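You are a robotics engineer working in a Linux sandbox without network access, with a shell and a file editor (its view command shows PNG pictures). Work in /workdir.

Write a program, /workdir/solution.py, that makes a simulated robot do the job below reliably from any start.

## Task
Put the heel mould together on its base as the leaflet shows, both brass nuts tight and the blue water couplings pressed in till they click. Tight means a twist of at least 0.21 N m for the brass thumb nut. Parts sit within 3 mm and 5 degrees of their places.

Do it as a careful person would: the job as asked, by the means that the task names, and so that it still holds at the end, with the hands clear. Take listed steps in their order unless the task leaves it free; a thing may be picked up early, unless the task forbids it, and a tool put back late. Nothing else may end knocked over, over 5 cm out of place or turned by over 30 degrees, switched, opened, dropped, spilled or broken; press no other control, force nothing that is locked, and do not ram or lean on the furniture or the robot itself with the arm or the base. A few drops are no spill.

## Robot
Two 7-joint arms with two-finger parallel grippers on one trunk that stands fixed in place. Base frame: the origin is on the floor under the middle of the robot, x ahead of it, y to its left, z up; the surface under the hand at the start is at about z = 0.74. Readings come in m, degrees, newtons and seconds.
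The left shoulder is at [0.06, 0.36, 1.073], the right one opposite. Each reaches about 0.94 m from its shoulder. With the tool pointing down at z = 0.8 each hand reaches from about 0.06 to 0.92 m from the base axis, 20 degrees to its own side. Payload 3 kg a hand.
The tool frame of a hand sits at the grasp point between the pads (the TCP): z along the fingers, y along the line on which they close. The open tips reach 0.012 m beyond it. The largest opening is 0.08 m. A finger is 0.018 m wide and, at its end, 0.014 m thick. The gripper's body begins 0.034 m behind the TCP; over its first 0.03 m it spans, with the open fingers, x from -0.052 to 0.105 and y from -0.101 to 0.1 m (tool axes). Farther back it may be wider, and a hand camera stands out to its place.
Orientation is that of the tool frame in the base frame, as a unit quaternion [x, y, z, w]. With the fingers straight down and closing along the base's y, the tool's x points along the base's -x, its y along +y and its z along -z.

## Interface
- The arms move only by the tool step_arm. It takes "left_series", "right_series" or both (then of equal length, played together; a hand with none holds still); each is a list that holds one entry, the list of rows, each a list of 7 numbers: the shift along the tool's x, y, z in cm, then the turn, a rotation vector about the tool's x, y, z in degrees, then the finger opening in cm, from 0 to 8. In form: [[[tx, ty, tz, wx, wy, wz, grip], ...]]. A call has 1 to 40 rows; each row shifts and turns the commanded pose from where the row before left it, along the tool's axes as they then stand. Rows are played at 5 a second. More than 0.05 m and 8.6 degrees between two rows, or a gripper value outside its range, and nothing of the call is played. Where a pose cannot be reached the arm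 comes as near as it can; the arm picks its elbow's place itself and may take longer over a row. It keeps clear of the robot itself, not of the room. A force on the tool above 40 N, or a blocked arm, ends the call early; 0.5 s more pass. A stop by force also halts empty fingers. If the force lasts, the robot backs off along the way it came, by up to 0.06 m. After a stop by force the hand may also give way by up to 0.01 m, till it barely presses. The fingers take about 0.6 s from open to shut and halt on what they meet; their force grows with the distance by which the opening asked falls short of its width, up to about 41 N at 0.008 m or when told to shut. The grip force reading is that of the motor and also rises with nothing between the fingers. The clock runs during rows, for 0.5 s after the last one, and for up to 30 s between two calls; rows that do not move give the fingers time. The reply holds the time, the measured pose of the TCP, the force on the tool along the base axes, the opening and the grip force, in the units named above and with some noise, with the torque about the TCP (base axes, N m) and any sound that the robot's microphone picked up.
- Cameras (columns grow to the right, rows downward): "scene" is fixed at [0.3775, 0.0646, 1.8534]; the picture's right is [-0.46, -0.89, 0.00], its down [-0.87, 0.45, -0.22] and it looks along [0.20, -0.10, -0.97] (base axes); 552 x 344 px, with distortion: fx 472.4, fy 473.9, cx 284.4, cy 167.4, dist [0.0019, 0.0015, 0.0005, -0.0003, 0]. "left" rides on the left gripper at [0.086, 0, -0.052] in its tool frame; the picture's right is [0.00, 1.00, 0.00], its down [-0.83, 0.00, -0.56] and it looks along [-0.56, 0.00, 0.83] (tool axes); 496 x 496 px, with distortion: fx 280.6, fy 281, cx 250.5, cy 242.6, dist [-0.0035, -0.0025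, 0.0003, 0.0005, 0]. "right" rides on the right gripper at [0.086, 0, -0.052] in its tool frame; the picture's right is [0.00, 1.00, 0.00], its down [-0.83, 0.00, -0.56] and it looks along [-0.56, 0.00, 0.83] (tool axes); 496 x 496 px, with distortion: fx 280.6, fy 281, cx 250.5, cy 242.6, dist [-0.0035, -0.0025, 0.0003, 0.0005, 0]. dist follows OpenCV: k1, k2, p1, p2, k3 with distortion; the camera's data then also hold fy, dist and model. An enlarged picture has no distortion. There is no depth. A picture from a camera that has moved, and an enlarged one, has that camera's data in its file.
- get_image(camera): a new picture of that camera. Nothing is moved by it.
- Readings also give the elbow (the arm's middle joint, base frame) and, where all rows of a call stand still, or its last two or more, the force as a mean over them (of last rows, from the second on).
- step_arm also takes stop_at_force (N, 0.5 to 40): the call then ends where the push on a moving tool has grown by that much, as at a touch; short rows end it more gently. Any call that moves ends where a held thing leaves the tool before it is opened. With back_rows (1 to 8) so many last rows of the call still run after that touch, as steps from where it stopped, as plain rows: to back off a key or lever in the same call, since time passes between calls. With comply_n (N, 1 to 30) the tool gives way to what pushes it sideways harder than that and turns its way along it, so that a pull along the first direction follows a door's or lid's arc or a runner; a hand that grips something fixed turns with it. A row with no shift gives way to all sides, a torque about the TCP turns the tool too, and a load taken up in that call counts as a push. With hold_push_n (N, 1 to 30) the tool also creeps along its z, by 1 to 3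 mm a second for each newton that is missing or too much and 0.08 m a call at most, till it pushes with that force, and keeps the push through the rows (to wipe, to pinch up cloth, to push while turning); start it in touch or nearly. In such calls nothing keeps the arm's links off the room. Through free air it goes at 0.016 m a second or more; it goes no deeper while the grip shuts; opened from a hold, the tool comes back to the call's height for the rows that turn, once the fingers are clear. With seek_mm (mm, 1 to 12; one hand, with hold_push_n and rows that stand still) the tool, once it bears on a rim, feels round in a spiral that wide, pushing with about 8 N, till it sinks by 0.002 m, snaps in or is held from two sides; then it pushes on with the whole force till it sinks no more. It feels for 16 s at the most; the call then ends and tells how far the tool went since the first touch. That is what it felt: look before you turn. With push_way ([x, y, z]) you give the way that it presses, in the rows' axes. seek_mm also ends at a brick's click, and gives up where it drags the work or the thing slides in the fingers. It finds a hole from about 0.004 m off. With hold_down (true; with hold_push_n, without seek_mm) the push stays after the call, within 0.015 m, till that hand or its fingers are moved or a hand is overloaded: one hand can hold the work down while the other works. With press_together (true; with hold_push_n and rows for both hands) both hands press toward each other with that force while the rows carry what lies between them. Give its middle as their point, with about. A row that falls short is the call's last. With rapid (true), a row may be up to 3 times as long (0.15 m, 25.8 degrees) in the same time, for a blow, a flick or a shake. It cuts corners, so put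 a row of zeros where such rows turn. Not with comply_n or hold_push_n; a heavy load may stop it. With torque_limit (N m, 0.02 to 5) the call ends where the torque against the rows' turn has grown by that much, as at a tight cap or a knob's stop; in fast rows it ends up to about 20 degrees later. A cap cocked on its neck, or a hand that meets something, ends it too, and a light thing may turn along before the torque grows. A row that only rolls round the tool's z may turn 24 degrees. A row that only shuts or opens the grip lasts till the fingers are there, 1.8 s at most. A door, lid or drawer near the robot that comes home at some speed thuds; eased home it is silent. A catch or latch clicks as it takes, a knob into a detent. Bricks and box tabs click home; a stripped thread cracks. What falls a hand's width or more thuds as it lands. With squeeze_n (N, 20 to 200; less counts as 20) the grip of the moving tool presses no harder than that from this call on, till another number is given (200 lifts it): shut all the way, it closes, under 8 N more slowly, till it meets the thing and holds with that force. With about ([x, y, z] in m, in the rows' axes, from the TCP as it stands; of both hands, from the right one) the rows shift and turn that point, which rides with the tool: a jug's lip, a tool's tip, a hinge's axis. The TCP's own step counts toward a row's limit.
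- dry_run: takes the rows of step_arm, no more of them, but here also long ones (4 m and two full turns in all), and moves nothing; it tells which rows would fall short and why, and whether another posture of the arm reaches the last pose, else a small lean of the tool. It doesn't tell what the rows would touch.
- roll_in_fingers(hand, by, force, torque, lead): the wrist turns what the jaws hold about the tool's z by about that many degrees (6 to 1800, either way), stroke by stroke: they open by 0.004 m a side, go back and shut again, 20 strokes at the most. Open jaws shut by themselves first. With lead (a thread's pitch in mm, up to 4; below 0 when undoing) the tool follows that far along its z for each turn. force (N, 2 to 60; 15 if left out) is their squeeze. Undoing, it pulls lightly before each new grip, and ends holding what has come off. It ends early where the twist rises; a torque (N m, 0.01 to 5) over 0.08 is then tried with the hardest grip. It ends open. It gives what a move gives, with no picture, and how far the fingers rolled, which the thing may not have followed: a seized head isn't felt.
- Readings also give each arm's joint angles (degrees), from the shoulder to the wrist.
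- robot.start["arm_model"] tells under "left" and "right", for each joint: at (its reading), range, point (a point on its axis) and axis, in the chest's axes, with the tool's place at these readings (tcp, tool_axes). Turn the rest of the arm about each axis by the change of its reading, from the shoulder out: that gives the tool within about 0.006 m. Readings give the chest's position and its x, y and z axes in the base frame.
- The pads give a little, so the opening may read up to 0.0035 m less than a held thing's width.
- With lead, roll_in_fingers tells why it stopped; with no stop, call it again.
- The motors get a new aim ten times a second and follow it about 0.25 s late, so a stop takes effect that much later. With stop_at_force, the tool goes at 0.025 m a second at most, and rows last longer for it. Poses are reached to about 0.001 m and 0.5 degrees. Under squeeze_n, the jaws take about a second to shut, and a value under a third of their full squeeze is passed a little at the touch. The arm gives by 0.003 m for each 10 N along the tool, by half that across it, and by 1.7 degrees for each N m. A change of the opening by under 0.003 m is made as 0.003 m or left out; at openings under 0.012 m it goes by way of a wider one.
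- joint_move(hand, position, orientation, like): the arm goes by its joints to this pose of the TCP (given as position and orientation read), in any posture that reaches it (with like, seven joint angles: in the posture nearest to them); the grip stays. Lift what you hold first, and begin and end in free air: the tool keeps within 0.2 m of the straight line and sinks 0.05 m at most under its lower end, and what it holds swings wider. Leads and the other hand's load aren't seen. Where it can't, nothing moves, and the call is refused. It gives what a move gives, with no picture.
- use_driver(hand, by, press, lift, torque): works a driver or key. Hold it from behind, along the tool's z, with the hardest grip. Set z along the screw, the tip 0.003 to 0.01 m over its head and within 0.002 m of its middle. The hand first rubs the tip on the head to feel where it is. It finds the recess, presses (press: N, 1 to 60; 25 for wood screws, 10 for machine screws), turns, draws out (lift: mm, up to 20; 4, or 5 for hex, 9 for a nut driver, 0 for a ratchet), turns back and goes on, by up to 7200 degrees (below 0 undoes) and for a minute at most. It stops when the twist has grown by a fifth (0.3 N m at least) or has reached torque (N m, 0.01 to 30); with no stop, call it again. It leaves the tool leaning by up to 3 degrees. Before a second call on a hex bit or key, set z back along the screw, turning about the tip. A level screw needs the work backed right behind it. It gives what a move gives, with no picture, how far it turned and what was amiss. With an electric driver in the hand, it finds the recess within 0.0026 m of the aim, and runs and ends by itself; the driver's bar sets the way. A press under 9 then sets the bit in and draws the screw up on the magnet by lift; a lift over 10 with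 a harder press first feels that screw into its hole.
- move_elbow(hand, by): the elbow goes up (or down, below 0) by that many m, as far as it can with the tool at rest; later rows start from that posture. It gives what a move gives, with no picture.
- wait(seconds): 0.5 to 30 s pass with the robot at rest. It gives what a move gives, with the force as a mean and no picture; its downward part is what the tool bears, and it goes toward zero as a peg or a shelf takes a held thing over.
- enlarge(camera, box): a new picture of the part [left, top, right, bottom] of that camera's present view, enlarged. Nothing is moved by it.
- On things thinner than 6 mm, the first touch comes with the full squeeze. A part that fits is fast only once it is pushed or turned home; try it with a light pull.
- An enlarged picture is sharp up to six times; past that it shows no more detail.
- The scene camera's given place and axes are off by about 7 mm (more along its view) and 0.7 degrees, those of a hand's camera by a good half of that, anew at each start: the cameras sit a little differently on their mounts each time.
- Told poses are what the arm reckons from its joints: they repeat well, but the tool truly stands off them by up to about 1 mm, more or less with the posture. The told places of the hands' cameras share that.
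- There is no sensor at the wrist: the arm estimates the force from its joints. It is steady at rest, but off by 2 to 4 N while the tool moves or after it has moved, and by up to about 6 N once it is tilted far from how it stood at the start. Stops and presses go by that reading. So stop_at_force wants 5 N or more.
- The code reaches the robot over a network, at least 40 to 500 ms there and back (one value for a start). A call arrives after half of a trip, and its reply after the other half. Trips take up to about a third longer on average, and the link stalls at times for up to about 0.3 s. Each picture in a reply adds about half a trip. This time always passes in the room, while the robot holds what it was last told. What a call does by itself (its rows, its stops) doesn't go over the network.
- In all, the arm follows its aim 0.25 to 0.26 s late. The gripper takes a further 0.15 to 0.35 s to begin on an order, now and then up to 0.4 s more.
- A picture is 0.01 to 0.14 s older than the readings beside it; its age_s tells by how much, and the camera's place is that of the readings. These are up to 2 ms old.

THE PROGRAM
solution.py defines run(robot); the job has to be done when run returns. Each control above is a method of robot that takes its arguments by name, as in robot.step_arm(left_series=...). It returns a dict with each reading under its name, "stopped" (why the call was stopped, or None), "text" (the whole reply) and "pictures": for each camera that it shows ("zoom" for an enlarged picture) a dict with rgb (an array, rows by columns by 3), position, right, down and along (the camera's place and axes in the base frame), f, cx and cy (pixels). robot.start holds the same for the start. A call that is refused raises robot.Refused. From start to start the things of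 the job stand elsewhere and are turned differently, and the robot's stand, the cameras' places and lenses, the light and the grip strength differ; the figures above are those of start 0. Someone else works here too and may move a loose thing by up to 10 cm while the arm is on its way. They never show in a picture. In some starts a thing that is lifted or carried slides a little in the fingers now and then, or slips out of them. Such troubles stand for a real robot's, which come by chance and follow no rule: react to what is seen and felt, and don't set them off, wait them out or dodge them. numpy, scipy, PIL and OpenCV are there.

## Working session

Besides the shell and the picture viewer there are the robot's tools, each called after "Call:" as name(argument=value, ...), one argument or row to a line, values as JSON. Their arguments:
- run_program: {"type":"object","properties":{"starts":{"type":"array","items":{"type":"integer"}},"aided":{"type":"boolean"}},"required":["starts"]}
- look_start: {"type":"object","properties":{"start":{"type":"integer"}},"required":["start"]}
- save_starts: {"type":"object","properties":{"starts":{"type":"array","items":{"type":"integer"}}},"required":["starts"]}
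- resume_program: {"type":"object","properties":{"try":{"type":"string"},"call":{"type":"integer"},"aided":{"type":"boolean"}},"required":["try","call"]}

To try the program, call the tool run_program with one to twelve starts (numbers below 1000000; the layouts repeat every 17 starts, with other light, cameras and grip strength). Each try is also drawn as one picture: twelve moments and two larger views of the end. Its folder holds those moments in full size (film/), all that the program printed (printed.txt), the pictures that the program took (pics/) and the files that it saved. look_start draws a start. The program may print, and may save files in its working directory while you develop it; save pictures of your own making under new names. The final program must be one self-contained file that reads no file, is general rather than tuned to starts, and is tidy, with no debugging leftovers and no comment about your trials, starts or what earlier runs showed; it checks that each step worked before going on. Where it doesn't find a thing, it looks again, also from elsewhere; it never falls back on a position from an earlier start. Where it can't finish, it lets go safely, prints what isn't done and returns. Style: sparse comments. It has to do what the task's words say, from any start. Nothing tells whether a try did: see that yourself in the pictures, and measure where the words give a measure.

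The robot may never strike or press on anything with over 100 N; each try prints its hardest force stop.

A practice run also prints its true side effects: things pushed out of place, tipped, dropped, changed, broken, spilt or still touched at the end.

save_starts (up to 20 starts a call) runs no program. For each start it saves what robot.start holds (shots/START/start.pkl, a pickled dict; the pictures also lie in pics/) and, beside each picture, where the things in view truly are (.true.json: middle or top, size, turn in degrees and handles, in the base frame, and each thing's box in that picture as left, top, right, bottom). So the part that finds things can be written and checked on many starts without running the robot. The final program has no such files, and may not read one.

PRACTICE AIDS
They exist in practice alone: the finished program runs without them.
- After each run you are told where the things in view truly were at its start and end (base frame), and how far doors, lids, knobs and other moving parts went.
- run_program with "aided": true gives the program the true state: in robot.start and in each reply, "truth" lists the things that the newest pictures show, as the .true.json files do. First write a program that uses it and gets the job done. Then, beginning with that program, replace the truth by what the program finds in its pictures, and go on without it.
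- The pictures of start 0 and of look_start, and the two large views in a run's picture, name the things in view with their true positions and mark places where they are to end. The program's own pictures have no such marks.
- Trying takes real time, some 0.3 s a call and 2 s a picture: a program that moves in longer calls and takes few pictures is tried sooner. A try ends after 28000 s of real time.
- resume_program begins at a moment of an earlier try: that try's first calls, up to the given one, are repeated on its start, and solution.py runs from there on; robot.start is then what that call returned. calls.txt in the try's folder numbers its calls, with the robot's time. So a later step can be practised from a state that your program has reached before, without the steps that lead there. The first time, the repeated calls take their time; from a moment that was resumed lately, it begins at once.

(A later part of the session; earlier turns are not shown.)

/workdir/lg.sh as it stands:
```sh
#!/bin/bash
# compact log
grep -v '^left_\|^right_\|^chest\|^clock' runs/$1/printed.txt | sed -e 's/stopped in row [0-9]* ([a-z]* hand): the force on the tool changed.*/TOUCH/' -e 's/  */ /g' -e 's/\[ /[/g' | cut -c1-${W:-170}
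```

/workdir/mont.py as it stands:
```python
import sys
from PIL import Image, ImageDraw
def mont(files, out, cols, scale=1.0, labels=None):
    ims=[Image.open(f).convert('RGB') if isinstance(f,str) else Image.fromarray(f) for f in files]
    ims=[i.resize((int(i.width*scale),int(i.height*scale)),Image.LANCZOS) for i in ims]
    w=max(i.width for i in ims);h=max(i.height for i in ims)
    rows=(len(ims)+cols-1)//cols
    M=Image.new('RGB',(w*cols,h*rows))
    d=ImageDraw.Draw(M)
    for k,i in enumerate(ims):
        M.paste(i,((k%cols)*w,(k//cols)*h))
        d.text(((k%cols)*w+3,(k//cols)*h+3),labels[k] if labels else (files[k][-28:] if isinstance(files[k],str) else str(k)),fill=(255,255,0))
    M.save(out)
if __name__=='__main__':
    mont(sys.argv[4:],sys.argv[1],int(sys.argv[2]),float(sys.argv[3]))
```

Call:
run_program(
  starts=[52,55,56,57],
)

```text
start 52: the program ran to its end; ended at 6615 s after 812 calls; force stops 0; side effects: none; picture: runs/020_start52/film.png
truly, at the start (base frame, m): mould cover plate middle [0.826, 0.101, 0.748], turned -90.0 degrees; core pin middle [0.575, 0.068, 0.758], turned -100.0 degrees; cavity block middle [0.489, 0.31, 0.766], turned -134.0 degrees; cavity block middle [0.775, 0.305, 0.766], turned 63.0 degrees; brass locking block middle [0.5, 0.233, 0.761], turned -124.0 degrees; seat core middle [0.602, 0.322, 0.748], turned -170.0 degrees; guide pillar middle [0.807, 0.419, 0.792], turned -74.0 degrees; copper sprue bush middle [0.751, 0.193, 0.756], turned -45.0 degrees; core pin middle [0.473, 0.046, 0.758], turned 115.0 degrees; cavity block middle [0.47, -0.025, 0.766], turned 83.0 degrees; cavity block middle [0.903, -0.254, 0.766], turned 97.0 degrees; brass locking block middle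 [0.608, 0.019, 0.761], turned 119.0 degrees; seat core middle [0.601, -0.102, 0.748], turned -89.0 degrees; guide pillar middle [0.826, -0.116, 0.792], turned -103.0 degrees; copper sprue bush middle [0.563, -0.246, 0.756], turned 158.0 degrees; brass thumb nut middle [0.585, 0.219, 0.749], turned 100.0 degrees
truly, at the end (base frame, m): mould cover plate middle [0.685, 0.105, 0.831], turned 90.0 degrees; core pin middle [0.685, 0.138, 0.764], turned 50.0 degrees; cavity block middle [0.685, 0.123, 0.786], turned -90.0 degrees; cavity block middle [0.685, 0.088, 0.786], turned 90.0 degrees; brass locking block middle [0.685, 0.174, 0.781], turned -90.0 degrees; seat core middle [0.685, 0.137, 0.815], turned -169.0 degrees; guide pillar middle [0.685, 0.201, 0.794], turned 127.0 degrees; copper sprue bush middle [0.326, 0.008, 0.756], turned -45.0 degrees; core pin middle [0.685, 0.073, 0.764], turned -98.0 degrees; cavity block middle [0.685, 0.152, 0.786], turned 90.0 degrees; cavity block middle [0.685, 0.058, 0.786], turned -90.0 degrees; brass locking block middle [0.685, 0.036, 0.781], turned 90.0 degrees; seat core middle [0.685, 0.072, 0.815], turned 166.0 degrees; guide pillar middle [0.685, 0.009, 0.794], turned 16.0 degrees; copper sprue bush middle [0.563, -0.246, 0.756], turned 158.0 degrees; brass thumb nut middle [0.685, 0.233, 0.845], turned 103.0 degrees
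r [-0.1 -0.1  0. ] [-1.7  2.2  1.2] None 
  roll [-1.1  1.4  1.3] None fingers rolled: 591.0 | strokes: 7 5802.2
  roll [-0.3  1.2  2.6] the twist at the wrist rose to the torque asked for fingers rolled: 572.0 | strokes: 7 5877.1
  roll [-0.8  1.3  2.9] None fingers rolled: 120.0 | strokes: 2 5887.3
  roll [-0.1  1.1  3.9] the twist at the wrist rose to the torque asked for fingers rolled: 99.0 | strokes: 3 5914.0
  roll [-0.   1.   4.7] None fingers rolled: 120.0 | strokes: 3 5932.2
  roll [0.1 1.1 5.4] the twist at the wrist rose to the torque asked for fingers rolled: 152.0 | strokes: 4 5960.2
  roll [-1.   1.4  5.8] None fingers rolled: 120.0 | strokes: 2 5970.6
  s084  seated [0.84 0.8  0.76] [-0.1  0.6 -0.2] 0.35 False
CK ck_5975.7.pkl real 6279
== secure thumb nut at -128 mm 0.0 17
  lower [ 0.1  0.2 -0.2] [-0.8  2.8  1.9] None 
  roll [-0.2  1.8  1.6] None fingers rolled: 524.0 | strokes: 6 6048.8
  roll [0.2 1.  2.1] the twist at the wrist rose to the torque asked for fingers rolled: 192.0 | strokes: 5 6087.1
  roll [-0.7  0.7  2.8] None fingers rolled: 120.0 | strokes: 2 6096.1
  roll [0.4 1.  3.5] the twist at the wrist rose to the torque asked for fingers rolled: 63.0 | strokes: 3 6122.0
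  roll [-0.6  0.9  3.9] None fingers rolled: 120.0 | strokes: 2 6132.3
  roll [-0.3  0.7  5.8] None fingers rolled: 756.0 | strokes: 6 6201.1
  roll [-0.   1.1  6.4] None fingers rolled: 724.0 | strokes: 7 6271.2
  s085  seated [0.79 0.75 0.7 ] [-0.   0.4 -0.7] 0.08 False
CK ck_6276.3.pkl real 6618
== secure thumb nut at -128 mm 0.0 18
  lower [ 0.1 -0.5  0.1] [-0.6  2.4  0.5] None 
  roll [-0.2  1.   2.7] None fingers rolled: 656.0 | strokes: 7 6354.6
  roll [-0.4  1.1  3.6] None fingers rolled: 844.0 | strokes: 9 6436.4
  roll [-0.1  1.3  5.5] the twist at the wrist rose to the torque asked for fingers rolled: 625.0 | strokes: 6 6493.3
  roll [-0.3  0.9  5.5] None fingers rolled: 120.0 | strokes: 2 6503.5
  roll [0.2 0.5 5.6] the twist at the wrist rose to the torque asked for fingers rolled: 237.0 | strokes: 4 6541.8
  roll [0.6 0.8 5.7] None fingers rolled: 120.0 | strokes: 2 6552.3
  roll [-0.7  1.4  7.3] the twist at the wrist rose to the torque asked for fingers rolled: 422.0 | strokes: 5 6603.7
  s086  seated [0.83 0.79 0.74] [ 0.2  0.5 -0.6] 0.19 False
CK ck_6609.2.pkl real 6980
Giving up: too many tries
Not done: thumb nut at +128 mm, thumb nut at -128 mm, sprue bush at +32 mm, sprue bush at -32 mm, water coupling at +64 mm, water coupling at -64 mm

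start 55: the program ran to its end; ended at 7637 s after 809 calls; force stops 2, the hardest at 40 N; side effects: none; picture: runs/020_start55/film.png
truly, at the start (base frame, m): mould cover plate middle [0.826, 0.102, 0.748], turned -93.0 degrees; core pin middle [0.699, -0.142, 0.758], turned -66.0 degrees; cavity block middle [0.618, 0.277, 0.766], turned 40.0 degrees; cavity block middle [0.548, 0.067, 0.766], turned -98.0 degrees; brass locking block middle [0.606, 0.116, 0.761], turned -2.0 degrees; seat core middle [0.524, 0.25, 0.748], turned -88.0 degrees; guide pillar middle [0.815, 0.335, 0.792], turned -90.0 degrees; copper sprue bush middle [0.71, 0.376, 0.756], turned 59.0 degrees; core pin middle [0.479, 0.18, 0.758], turned -57.0 degrees; cavity block middle [0.632, -0.173, 0.766], turned 6.0 degrees; cavity block middle [0.564, -0.197, 0.766], turned 10.0 degrees; brass locking block middle [0.577, -0.28, 0.761], turned -117.0 degrees; seat core middle [0.474, -0.101, 0.748], turned 55.0 degrees; guide pillar middle [0.832, -0.218, 0.792], turned -61.0 degrees; copper sprue bush middle [0.738, -0.006, 0.756], turned -17.0 degrees; brass thumb nut middle [0.752, 0.237, 0.749], turned -7.0 degrees
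truly, at the end (base frame, m): mould cover plate middle [0.686, 0.056, 0.831], turned -90.0 degrees; cavity block middle [0.685, 0.102, 0.786], turned 90.0 degrees; cavity block middle [0.685, 0.073, 0.786], turned -90.0 degrees; brass locking block middle [0.685, 0.124, 0.781], turned 90.0 degrees; seat core middle [0.685, 0.023, 0.815], turned -90.0 degrees; guide pillar middle [0.685, 0.151, 0.794], turned 97.0 degrees; copper sprue bush middle [0.71, 0.376, 0.756], turned 59.0 degrees; core pin middle [0.685, 0.088, 0.764], turned -42.0 degrees; cavity block middle [0.685, 0.038, 0.786], turned 90.0 degrees; cavity block middle [0.685, 0.009, 0.786], turned -90.0 degrees; brass locking block middle [0.685, -0.013, 0.781], turned -90.0 degrees; guide pillar middle [0.685, -0.041, 0.794], turned -34.0 degrees; copper sprue bush middle [0.342, 0.167, 0.756], turned -16.0 degrees; brass thumb nut middle [0.685, -0.073, 0.845], turned 156.0 degrees; water coupling middle [0.323, -0.121, 0.748], turned -91.0 degrees; brass thumb nut middle [0.685, 0.183, 0.845], turned -83.0 degrees
so far: 2, the hardest at 40 N | fingers rolled: 94.0 | strokes: 5 7022.9
  s085  seated [0.87 0.83 0.77] [-0.1 -0.1 -0.7] 0.2 False
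CK ck_7028.0.pkl real 8105
== secure thumb nut at -128 mm 0.0 8
  lower [ 0.2  0.1 -0.3] [ 2.5  0.7 -1.4] None stops so far: 2, the hardest at 40 N
  roll [-1.2 -1.3  0.4] None stops so far: 2, the hardest at 40 N | fingers rolled: 609.0 | strokes: 7 7101.4
  roll [-1.1 -1.1  0.1] None stops so far: 2, the hardest at 40 N | fingers rolled: 359.0 | strokes: 8 7163.1
  roll [ 0.3 -1.8  0. ] None stops so far: 2, the hardest at 40 N | fingers rolled: 599.0 | strokes: 9 7238.8
  roll [-0.4  0.4  0.1] None stops so far: 2, the hardest at 40 N | fingers rolled: 601.0 | strokes: 8 7303.8
  roll [-0.6 -1.   0.1] the twist at the wrist rose to the torque asked for stops so far: 2, the hardest at 40 N | fingers rolled: 454.0 | strokes: 7 7370.1
  roll [-0.8 -0.9 -0.4] None stops so far: 2, the hardest at 40 N | fingers rolled: 120.0 | strokes: 2 7379.9
  roll [-1.7 -1.4 -0.4] the twist at the wrist rose to the torque asked for stops so far: 2, the hardest at 40 N | fingers rolled: 30.0 | strokes: 2 7394.7
  s086  seated [0.85 0.81 0.76] [-0.3  0.1 -0.9] 0.14 False
CK ck_7399.7.pkl real 8557
== secure thumb nut at -128 mm 0.0 9
  lower [ 0.4  0.1 -0.6] [ 2.   0.  -0.9] None stops so far: 2, the hardest at 40 N
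  roll [-0.2 -0.2 -0.4] the twist at the wrist rose to the torque asked for stops so far: 2, the hardest at 40 N | fingers rolled: 155.0 | strokes: 4 7439.3
  roll [-1.4 -1.4 -0.8] None stops so far: 2, the hardest at 40 N | fingers rolled: 120.0 | strokes: 2 7447.9
  roll [-0.7 -1.3 -0.7] the twist at the wrist rose to the torque asked for stops so far: 2, the hardest at 40 N | fingers rolled: 35.0 | strokes: 3 7472.9
  roll [-2.4 -0.1  0. ] None stops so far: 2, the hardest at 40 N | fingers rolled: 120.0 | strokes: 2 7482.1
  roll [-1.4  0.8  0.2] None stops so far: 2, the hardest at 40 N | fingers rolled: 781.0 | strokes: 7 7548.1
  roll [-0.9 -0.8 -0.1] None stops so far: 2, the hardest at 40 N | fingers rolled: 600.0 | strokes: 6 7613.0
  roll [-0.7 -0.8 -0.1] the twist at the wrist rose to the torque asked for stops so far: 2, the hardest at 40 N | fingers rolled: 1.0 | strokes: 2 7625.8
  s087  seated [0.85 0.81 0.75] [-0.2  0.1 -0.8] 0.44 False
CK ck_7630.9.pkl real 8847
Giving up: too many tries
Not done: thumb nut at -128 mm, sprue bush at +32 mm, sprue bush at -32 mm, water coupling at +64 mm, water coupling at -64 mm

start 56: the program ran to its end; ended at 7644 s after 787 calls; force stops 0; side effects: none; picture: runs/020_start56/film.png
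truly, at the start (base frame, m): mould cover plate middle [0.772, -0.115, 0.748], turned -87.0 degrees; core pin middle [0.547, -0.096, 0.758], turned 161.0 degrees; cavity block middle [0.487, -0.03, 0.766], turned -82.0 degrees; cavity block middle [0.419, -0.117, 0.766], turned 109.0 degrees; brass locking block middle [0.556, 0.059, 0.761], turned -78.0 degrees; seat core middle [0.454, 0.049, 0.748], turned -152.0 degrees; guide pillar middle [0.695, 0.169, 0.792], turned -90.0 degrees; copper sprue bush middle [0.856, 0.133, 0.756], turned -9.0 degrees; core pin middle [0.678, 0.097, 0.758], turned -26.0 degrees; cavity block middle [0.425, -0.335, 0.766], turned -27.0 degrees; cavity block middle [0.506, -0.339, 0.766], turned -45.0 degrees; brass locking block middle [0.702, -0.291, 0.761], turned 157.0 degrees; seat core middle [0.504, -0.206, 0.748], turned -34.0 degrees; guide pillar middle [0.705, -0.467, 0.792], turned -110.0 degrees; copper sprue bush middle [0.564, -0.338, 0.756], turned 90.0 degrees; brass thumb nut middle [0.79, 0.11, 0.749], turned -74.0 degrees
truly, at the end (base frame, m): mould cover plate middle [0.636, -0.144, 0.831], turned 90.0 degrees; cavity block middle [0.635, -0.127, 0.786], turned -90.0 degrees; cavity block middle [0.635, -0.098, 0.786], turned 90.0 degrees; brass locking block middle [0.635, -0.213, 0.781], turned -90.0 degrees; seat core middle [0.635, -0.113, 0.815], turned 88.0 degrees; guide pillar middle [0.635, -0.048, 0.794], turned -143.0 degrees; copper sprue bush middle [0.856, 0.133, 0.756], turned -9.0 degrees; core pin middle [0.635, -0.177, 0.764], turned -43.0 degrees; cavity block middle [0.635, -0.191, 0.786], turned -90.0 degrees; cavity block middle [0.635, -0.162, 0.786], turned 90.0 degrees;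 brass locking block middle [0.635, -0.077, 0.781], turned -90.0 degrees; seat core middle [0.635, -0.177, 0.815], turned -33.0 degrees; guide pillar middle [0.635, -0.24, 0.794], turned 150.0 degrees; copper sprue bush middle [0.564, -0.338, 0.756], turned 90.0 degrees; brass thumb nut middle [0.635, -0.017, 0.845], turned 6.0 degrees; water coupling middle [0.795, 0.198, 0.748], turned 124.0 degrees
humb nut at +128 mm 0.0 16
  lower [ 0.1 -0.6 -0.6] [-1.  -1.8  0.5] None 
  roll [-0.3  0.1  2.1] the twist at the wrist rose to the torque asked for fingers rolled: 552.0 | strokes: 8 6658.8
  roll [0.1 0.2 2.2] None fingers rolled: 120.0 | strokes: 3 6678.4
  roll [-0.3  0.3  3.7] None fingers rolled: 690.0 | strokes: 9 6752.0
  roll [-0.7 -0.5  5.2] the twist at the wrist rose to the torque asked for fingers rolled: 422.0 | strokes: 8 6816.7
  roll [-0.5  0.5  5. ] None fingers rolled: 120.0 | strokes: 2 6826.5
  roll [-1.6  0.6  6.1] None fingers rolled: 900.0 | strokes: 6 6893.1
  roll [-1.5 -0.1  7.2] the twist at the wrist rose to the torque asked for fingers rolled: 447.0 | strokes: 5 6945.2
  s079  seated [0.88 0.84 0.79] [ 0.1  0.2 -0.3] 0.19 False
CK ck_6950.6.pkl real 7525
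== secure thumb nut at +128 mm 0.0 17
  lower [ 0.2 -0.2 -0.1] [-0.7 -2.   0.4] None 
  roll [-0.9 -0.7  1.9] None fingers rolled: 699.0 | strokes: 7 7027.0
  roll [-0.6  0.5  2.2] the twist at the wrist rose to the torque asked for fingers rolled: 124.0 | strokes: 4 7054.7
  roll [-0.9  0.2  2.5] None fingers rolled: 120.0 | strokes: 2 7064.0
  roll [-1.4  1.6  5. ] None fingers rolled: 780.0 | strokes: 5 7125.2
  roll [-0.4 -0.3  6.6] None fingers rolled: 599.0 | strokes: 6 7190.5
  roll [-1.8  1.2  8.6] None fingers rolled: 661.0 | strokes: 7 7251.0
  roll [-3.1  4.4  9.4] None fingers rolled: 541.0 | strokes: 6 7320.5
  s080  seated [0.86 0.83 0.79] [-0.4 -0.4 -0.2] 0.33 False
CK ck_7325.7.pkl real 7950
== secure thumb nut at +128 mm 0.0 18
  lower [-0.4  0.  -0.4] [-1.1 -1.4  0.2] None 
  roll [-1.2  0.   2.6] None fingers rolled: 970.0 | strokes: 6 7407.6
  roll [-0.5  0.2  2.8] None fingers rolled: 420.0 | strokes: 7 7469.9
  roll [-1.1 -0.6  3.8] the twist at the wrist rose to the torque asked for fingers rolled: 183.0 | strokes: 5 7507.8
  roll [-0.4  0.6  3.3] None fingers rolled: 120.0 | strokes: 2 7517.4
  roll [-1.6  0.7  5.4] the twist at the wrist rose to the torque asked for fingers rolled: 687.0 | strokes: 6 7579.2
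  roll [-2.4  0.4  5.1] None fingers rolled: 120.0 | strokes: 2 7595.7
  roll [-0.5  0.9  6.4] the twist at the wrist rose to the torque asked for fingers rolled: 214.0 | strokes: 4 7632.1
  s081  seated [0.85 0.81 0.76] [ 0.1  0.4 -0.9] 0.23 False
CK ck_7637.7.pkl real 8307
Giving up: too many tries
Not done: thumb nut at +128 mm, thumb nut at -128 mm, sprue bush at +32 mm, sprue bush at -32 mm, water coupling at +64 mm, water coupling at -64 mm

start 57: the program ran to its end; ended at 1008 s after 571 calls; force stops 0; side effects: none; picture: runs/020_start57/film.png
truly, at the start (base frame, m): mould cover plate middle [0.8, -0.053, 0.748], turned -91.0 degrees; core pin middle [0.575, 0.019, 0.758], turned -110.0 degrees; cavity block middle [0.524, -0.078, 0.766], turned -81.0 degrees; cavity block middle [0.606, 0.18, 0.766], turned -57.0 degrees; brass locking block middle [0.483, 0.133, 0.761], turned 115.0 degrees; seat core middle [0.486, 0.258, 0.748], turned -97.0 degrees; guide pillar middle [0.875, 0.269, 0.792], turned -89.0 degrees; copper sprue bush middle [0.801, 0.24, 0.762], turned -103.0 degrees; core pin middle [0.512, -0.032, 0.758], turned 4.0 degrees; cavity block middle [0.61, -0.278, 0.766], turned -99.0 degrees; cavity block middle [0.724, -0.178, 0.766], turned 105.0 degrees; brass locking block middle [0.74, -0.003, 0.761], turned 175.0 degrees; seat core middle [0.614, -0.192, 0.748], turned 121.0 degrees; guide pillar middle [0.815, -0.291, 0.792], turned -101.0 degrees; copper sprue bush middle [0.6, -0.065, 0.756], turned 31.0 degrees; brass thumb nut middle [0.459, 0.059, 0.749], turned -43.0 degrees
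truly, at the end (base frame, m): mould cover plate middle [0.326, -0.004, 0.748], turned 89.0 degrees; core pin middle [0.685, 0.037, 0.764], turned -111.0 degrees; cavity block middle [0.685, -0.012, 0.786], turned 90.0 degrees; cavity block middle [0.685, 0.052, 0.786], turned 90.0 degrees; brass locking block middle [0.685, 0.074, 0.781], turned 90.0 degrees; seat core middle [0.685, 0.037, 0.815], turned -24.0 degrees; guide pillar middle [0.875, 0.269, 0.792], turned -89.0 degrees; copper sprue bush middle [0.801, 0.24, 0.762], turned -103.0 degrees; core pin middle [0.685, -0.027, 0.764], turned -88.0 degrees; cavity block middle [0.685, -0.041, 0.786], turned -90.0 degrees; brass locking block middle [0.685, -0.063, 0.781], turned -90.0 degrees; guide pillar middle [0.554, -0.131, 0.747], turned -117.0 degrees; copper sprue bush middle [0.6, -0.065, 0.756], turned 31.0 degrees; brass thumb nut middle [0.459, 0.059, 0.749], turned -43.0 degrees; water coupling middle [0.474, 0.193, 0.748], turned 107.0 degrees; brass thumb nut middle [0.543, -0.304, 0.749], turned -164.0 degrees
 0.23 0.94 0.64 0.23 True
  no guide pillar [0.6505 0.0678 0.8109] 0 0.35 0.5 -1.28 0.63 True
  no guide pillar [0.6743 0.1612 0.8073] 0 0.33 0.5 -1.46 0.48 True
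  no guide pillar [0.6433 0.0425 0.8025] 0 0.25 0.5 -2.93 0.53 True
  no guide pillar [0.6591 0.0943 0.809 ] 1 0.08 0.5 -4.27 0.67 True
  pillar? [ 0.8137 -0.2915  0.7448] 0.15 0.08 -7.55
  pillar? [ 0.6965 -0.2681  0.7447] 0.05 0.03 -8.65
  pillar? [0.8758 0.268  0.7447] 0.8 0.5 3.37
  pillar? [0.7547 0.2673 0.7443] 0.15 0.16 -6.03
CK ck_890.5.pkl real 806
Retrying: no grip is found on the guide pillar
CK ck_890.5.pkl real 808
  pillar? [0.8754 0.2688 0.7443] 0.79 0.96 4.11
  pillar? [0.7554 0.2674 0.7442] 0.05 0.07 -8.28
CK ck_908.7.pkl real 822
Retrying: no grip is found on the guide pillar
CK ck_908.7.pkl real 824
  pillar? [0.8744 0.2693 0.7443] 0.72 0.96 5.75
  pillar? [0.7555 0.2674 0.7439] 0.05 0.07 -8.42
CK ck_919.3.pkl real 831
Retrying: no grip is found on the guide pillar
CK ck_919.3.pkl real 834
  pillar? [0.8754 0.2688 0.7443] 0.71 0.96 3.53
  pillar? [0.7554 0.2673 0.7443] 0.04 0.3 -6.19
CK ck_930.8.pkl real 841
Retrying: no grip is found on the guide pillar
CK ck_930.8.pkl real 844
  pillar? [0.8752 0.2688 0.7447] 0.81 0.96 5.63
  pillar? [0.7554 0.2669 0.744 ] 0.04 0.25 -6.64
CK ck_942.4.pkl real 851
Retrying: no grip is found on the guide pillar
CK ck_942.4.pkl real 854
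  pillar? [0.8755 0.269  0.7444] 0.76 0.96 5.35
  pillar? [0.7553 0.2678 0.7442] 0.03 0.3 -6.37
CK ck_953.8.pkl real 861
Retrying: no grip is found on the guide pillar
CK ck_953.8.pkl real 864
  pillar? [0.8754 0.2689 0.7443] 0.78 0.96 5.45
  pillar? [0.7553 0.2674 0.744 ] 0.03 0.25 -6.71
CK ck_965.3.pkl real 871
Retrying: no grip is found on the guide pillar
CK ck_965.3.pkl real 874
  pillar? [0.8755 0.269  0.7444] 0.74 0.96 5.23
  pillar? [0.7554 0.268  0.7442] 0.03 0.25 -6.79
CK ck_976.7.pkl real 881
Retrying: no grip is found on the guide pillar
CK ck_976.7.pkl real 884
  pillar? [0.8754 0.2689 0.7445] 0.75 0.96 5.25
  pillar? [0.7554 0.2675 0.7443] 0.03 0.3 -6.36
CK ck_988.3.pkl real 891
Retrying: no grip is found on the guide pillar
CK ck_988.3.pkl real 894
  pillar? [0.8753 0.2689 0.7445] 0.77 0.96 5.26
  pillar? [0.7553 0.2678 0.7441] 0.04 0.3 -6.22
CK ck_999.8.pkl real 900
Giving up: too many tries
Not done: guide pillar at +96 mm, guide pillar at -96 mm, cover plate, thumb nut at +128 mm, thumb nut at -128 mm, sprue bush at +32 mm, sprue bush at -32 mm, water coupling at +64 mm, water coupling at -64 mm
```

```bash
cd /workdir
for s in 52 55 56; do echo "--- $s"; W=150 ./lg.sh 020_start$s | grep 'roll\|== thumb\|== secure' | head -12 | sed -e 's/the twist at the wrist rose to the torque asked for/TORQUE/' -e 's/stops so far.*N |//'; done; ls -l --time-style=full-iso runs/020_start*/printed.txt runs/020_start*/solution.py | awk '{print $7,$9}'
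```

```text
--- 52
== thumb nut [0.586 0.218 0.75 ] to thumb nut at -128 mm left 0.54 yaw 15 lean 0 z 19.2 > yaw 45 lean 0 z 114.7 clock 985.4
 roll [0.5 0.3 3.7] None fingers rolled: 1180.0 | strokes: 7 1084.4
 roll [-0.5 1.2 2. ] None fingers rolled: 900.0 | strokes: 6 1150.6
 roll [-0.1 0.9 2.1] TORQUE fingers rolled: 153.0 | strokes: 3 1178.2
 roll [0.1 0.9 2.6] None fingers rolled: 120.0 | strokes: 3 1203.2
 roll [0.6 1.3 3.4] None fingers rolled: 450.0 | strokes: 7 1266.5
 roll [0.4 0.9 3.8] TORQUE fingers rolled: 397.0 | strokes: 7 1322.2
 roll [0.9 1.8 3.8] None fingers rolled: 120.0 | strokes: 2 1331.2
== secure thumb nut at -128 mm 0.0 0
 roll [-0. 1.1 1.3] None fingers rolled: 504.0 | strokes: 8 1413.6
 roll [0.3 1.1 1.3] TORQUE fingers rolled: 1.0 | strokes: 2 1426.5
 roll [-0.2 0.9 1.5] None fingers rolled: 120.0 | strokes: 2 1436.9
--- 55
== thumb nut [0.753 0.238 0.75 ] to [0.366 0.026 0.74 ] left 1.25 yaw 0 lean 15 z 20.8 > yaw 0 lean 15 z 20.5 clock 111.2
== thumb nut [0.504 -0.013 0.75 ] to thumb nut at +128 mm left 0.41 yaw -60 lean 0 z 19.1 > yaw -46 lean 0 z 114.7 clock 918.8
 roll [-1.4 -0.2 5. ] None fingers rolled: 1090.0 | strokes: 7 1013.0
 roll [-1.4 -0.1 1.7] None fingers rolled: 900.0 | strokes: 6 1076.1
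 roll [-1.8 -0.8 1.8] None fingers rolled: 665.0 | strokes: 8 1152.9
 roll [-1.3 0.2 2.2] None fingers rolled: 830.0 | strokes: 7 1217.1
 roll [-1.6 0.2 2.9] None fingers rolled: 900.0 | strokes: 6 1287.5
 roll [-0.9 -0.3 3.4] TORQUE fingers rolled: 220.0 | strokes: 6 1343.9
 roll [-1.4 -0.3 3.5] None fingers rolled: 120.0 | strokes: 2 1354.2
== secure thumb nut at +128 mm 0.16 0
 roll [-1.2 -0.8 0.5] None fingers rolled: 800.0 | strokes: 8 1438.9
 roll [-0.4 -0.1 0. ] TORQUE fingers rolled: 465.0 | strokes: 7 1502.5
--- 56
== thumb nut [0.791 0.111 0.749] to thumb nut at +128 mm left 0.68 yaw -60 lean 0 z 19.0 > yaw 48 lean 0 z 114.7 clock 902.6
 roll [-0.2 -0.3 3.7] None fingers rolled: 1200.0 | strokes: 7 1007.2
 roll [0.1 -0.6 1.6] None fingers rolled: 900.0 | strokes: 6 1070.4
 roll [-0. 0.4 2.3] TORQUE fingers rolled: 796.0 | strokes: 9 1156.9
 roll [-0.4 -0.4 2.9] None fingers rolled: 120.0 | strokes: 2 1166.5
 roll [-0.9 -0.3 4.8] None fingers rolled: 940.0 | strokes: 6 1236.0
 roll [-0.3 -0.3 6.4] None fingers rolled: 900.0 | strokes: 6 1307.3
 roll [-0.2 0. 7.4] None fingers rolled: 708.0 | strokes: 8 1386.6
== secure thumb nut at +128 mm 0.0 0
 roll [-0.3 0.3 1.5] TORQUE fingers rolled: 925.0 | strokes: 8 1477.5
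 roll [-0.3 0.3 1.6] None fingers rolled: 120.0 | strokes: 2 1487.4
 roll [-0.3 -0.7 5. ] TORQUE fingers rolled: 603.0 | strokes: 7 1558.3
16:34:01.664451103 runs/020_start52/printed.txt
14:37:37.546147511 runs/020_start52/solution.py
17:05:10.127962767 runs/020_start55/printed.txt
14:37:37.661350243 runs/020_start55/solution.py
16:56:09.411700318 runs/020_start56/printed.txt
14:37:37.349746699 runs/020_start56/solution.py
14:52:42.665971822 runs/020_start57/printed.txt
14:37:37.433347153 runs/020_start57/solution.py
```

```bash
cd /workdir && cat > sm.sh <<'EOF'
#!/bin/bash
# summary of unusual events
for d in "$@"; do echo "--- $d grip $(grep -m1 ' shut' runs/$d/printed.txt | awk '{print $4}') moves $(grep -c '^==' runs/$d/printed.txt) $(grep CK runs/$d/printed.txt | tail -1)"
W=${W:-170} ./lg.sh $d | grep -v 'roll' | awk '/^==/{h=$0; s=0; next} /Retry|STOP|Giving|Not done|gone|hunch|Trace|Error|assembled|dry/{if(!s&&h){print substr(h,1,150)}; s=1; print "    " $0}' | uniq | head -${N:-24}; done
EOF
chmod +x sm.sh; ./sm.sh 020_start52 020_start55 020_start56 020_start57; grep -h heard runs/020_*/printed.txt | sed 's/.*heard/heard/' | cut -c1-40 | sort | uniq -c
```

```text
--- 020_start52 grip 35.3 moves 39 CK ck_6609.2.pkl real 6980
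== secure thumb nut at -128 mm 0.0 18
    Giving up: too many tries
    Not done: thumb nut at +128 mm, thumb nut at -128 mm, sprue bush at +32 mm, sprue bush at -32 mm, water coupling at +64 mm, water coupling at -64 mm
--- 020_start55 grip 38.1 moves 38 CK ck_7630.9.pkl real 8847
== secure thumb nut at -128 mm 0.0 9
    Giving up: too many tries
    Not done: thumb nut at -128 mm, sprue bush at +32 mm, sprue bush at -32 mm, water coupling at +64 mm, water coupling at -64 mm
--- 020_start56 grip 40.7 moves 37 CK ck_7637.7.pkl real 8307
== cover plate [0.313 -0.236 0.748] to cover plate left 3.17 yaw -90 lean 0 z 16.7 > yaw -90 lean -0 z 100.4 clock 800.0
     STOP stopped in row 10 (left hand): the held thing left the tool; the commanded pose is now the measured one 0.0 [0.487 -0.187 0.88 ] heard: thud
    Retrying: the cover plate slipped out
== secure thumb nut at +128 mm 0.0 18
    Giving up: too many tries
    Not done: thumb nut at +128 mm, thumb nut at -128 mm, sprue bush at +32 mm, sprue bush at -32 mm, water coupling at +64 mm, water coupling at -64 mm
--- 020_start57 grip 44.3 moves 14 CK ck_999.8.pkl real 900
== cavity block [0.523 -0.078 0.767] to cavity block at -18 mm right 1.73 yaw 99 lean 25 z 45.8 > yaw -90 lean 25 z 65.3 clock 284.8
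    Retrying: no grip is found on the cavity block
== cavity block [0.606 0.18 0.766] to cavity block at +47 mm left 2.15 yaw -57 lean 8 z 30.9 > yaw 90 lean 8 z 50.5 clock 463.3
    Retrying: the cavity block is not where it was
== locking block [0.739 -0.004 0.761] to locking block at -69 mm right 2.04 yaw 175 lean 0 z 38.4 > yaw 90 lean 0 z 58.2 clock 528.4
     STOP stopped in row 6 (right hand): the held thing left the tool; the commanded pose is now the measured one 0.04 [0.745 -0.004 0.801] 
    Retrying: the right hand was stopped in row 6 (right hand): the held thing left the tool; the commanded pose is now the measured one
    Retrying: the locking block slipped out
== guide pillar [0.814 -0.292 0.793] to guide pillar at -96 mm right 0.07 yaw 15 lean 0 z 94.4 > yaw -49 lean 0 z 95.5 clock 724.7
     STOP stopped in row 12 (right hand): the held thing left the tool; the commanded pose is now the measured one 0.0 [0.544 -0.12 0.892] 
    Retrying: the guide pillar slipped out
    Retrying: no grip is found on the guide pillar
    Giving up: too many tries
    Not done: guide pillar at +96 mm, guide pillar at -96 mm, cover plate, thumb nut at +128 mm, thumb nut at -128 mm, sprue bush at +32 mm, sprue bush at -32 mm, water coupl
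      1 heard: thud
```

```bash
cd /workdir && wc -l src/*.py && ls && cat build.sh res.sh lg.sh sm.sh mv.sh
```

```text
  230 src/a_geom.py
   35 src/a_note.py
  115 src/b_parts.py
  166 src/c_arm.py
  209 src/d_sight.py
  305 src/e_bench.py
  273 src/f_plan.py
  356 src/g_work.py
  190 src/h_job.py
 1879 total
build.sh
dev.py
e1.py
e2.py
e3.py
e4.py
e5.py
e6.py
e7.py
lg.sh
lib0.py
m1.py
m2.pkl
m2.py
m3.py
m4.py
m5.py
m6.py
meas.py
mk.sh
mont.py
mv.sh
off.py
ortho.py
par.sh
pics
res.sh
rot.py
runs
shots
sm.sh
solution.py
src
start0
t1.py
t2.py
t3.py
t4.py
t5.py
t6.py
t7.py
t8.py
t9.py
tmp.pkl
v
#!/bin/bash
cat src/[a-y]_*.py "$@" > solution.py
#!/bin/bash
# res.sh TRY CLOCK [body.py] : builds solution.py that resumes from that checkpoint; prints the call number
cat src/[a-y]_*.py > solution.py
cat >> solution.py <<EOT

def run(robot):
    job = restore(robot, '$1/ck_$2.pkl')
    try:
        body(job)
    except Trouble as trouble:
        print('Giving up:', trouble)
        job.finish()
def body(job):
    job.assemble(); job.finish()
EOT
[ -n "$3" ] && cat $3 >> solution.py
grep -n " $2" runs/$1/calls.txt | cut -c1-100 | tail -3
#!/bin/bash
# compact log
grep -v '^left_\|^right_\|^chest\|^clock' runs/$1/printed.txt | sed -e 's/stopped in row [0-9]* ([a-z]* hand): the force on the tool changed.*/TOUCH/' -e 's/  */ /g' -e 's/\[ /[/g' | cut -c1-${W:-170}
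#!/bin/bash
# summary of unusual events
for d in "$@"; do echo "--- $d grip $(grep -m1 ' shut' runs/$d/printed.txt | awk '{print $4}') moves $(grep -c '^==' runs/$d/printed.txt) $(grep CK runs/$d/printed.txt | tail -1)"
W=${W:-170} ./lg.sh $d | grep -v 'roll' | awk '/^==/{h=$0; s=0; next} /Retry|STOP|Giving|Not done|gone|hunch|Trace|Error|assembled|dry/{if(!s&&h){print substr(h,1,150)}; s=1; print "    " $0}' | uniq | head -${N:-24}; done
#!/bin/bash
# mv.sh TRY cols scale n n n : montage of debug shots
d=$1; c=$2; k=$3; shift 3; f=""
for n in "$@"; do f="$f $(ls runs/$d/s$(printf %03d $n)_*)"; done
python3 mont.py v/a.png $c $k $f
```

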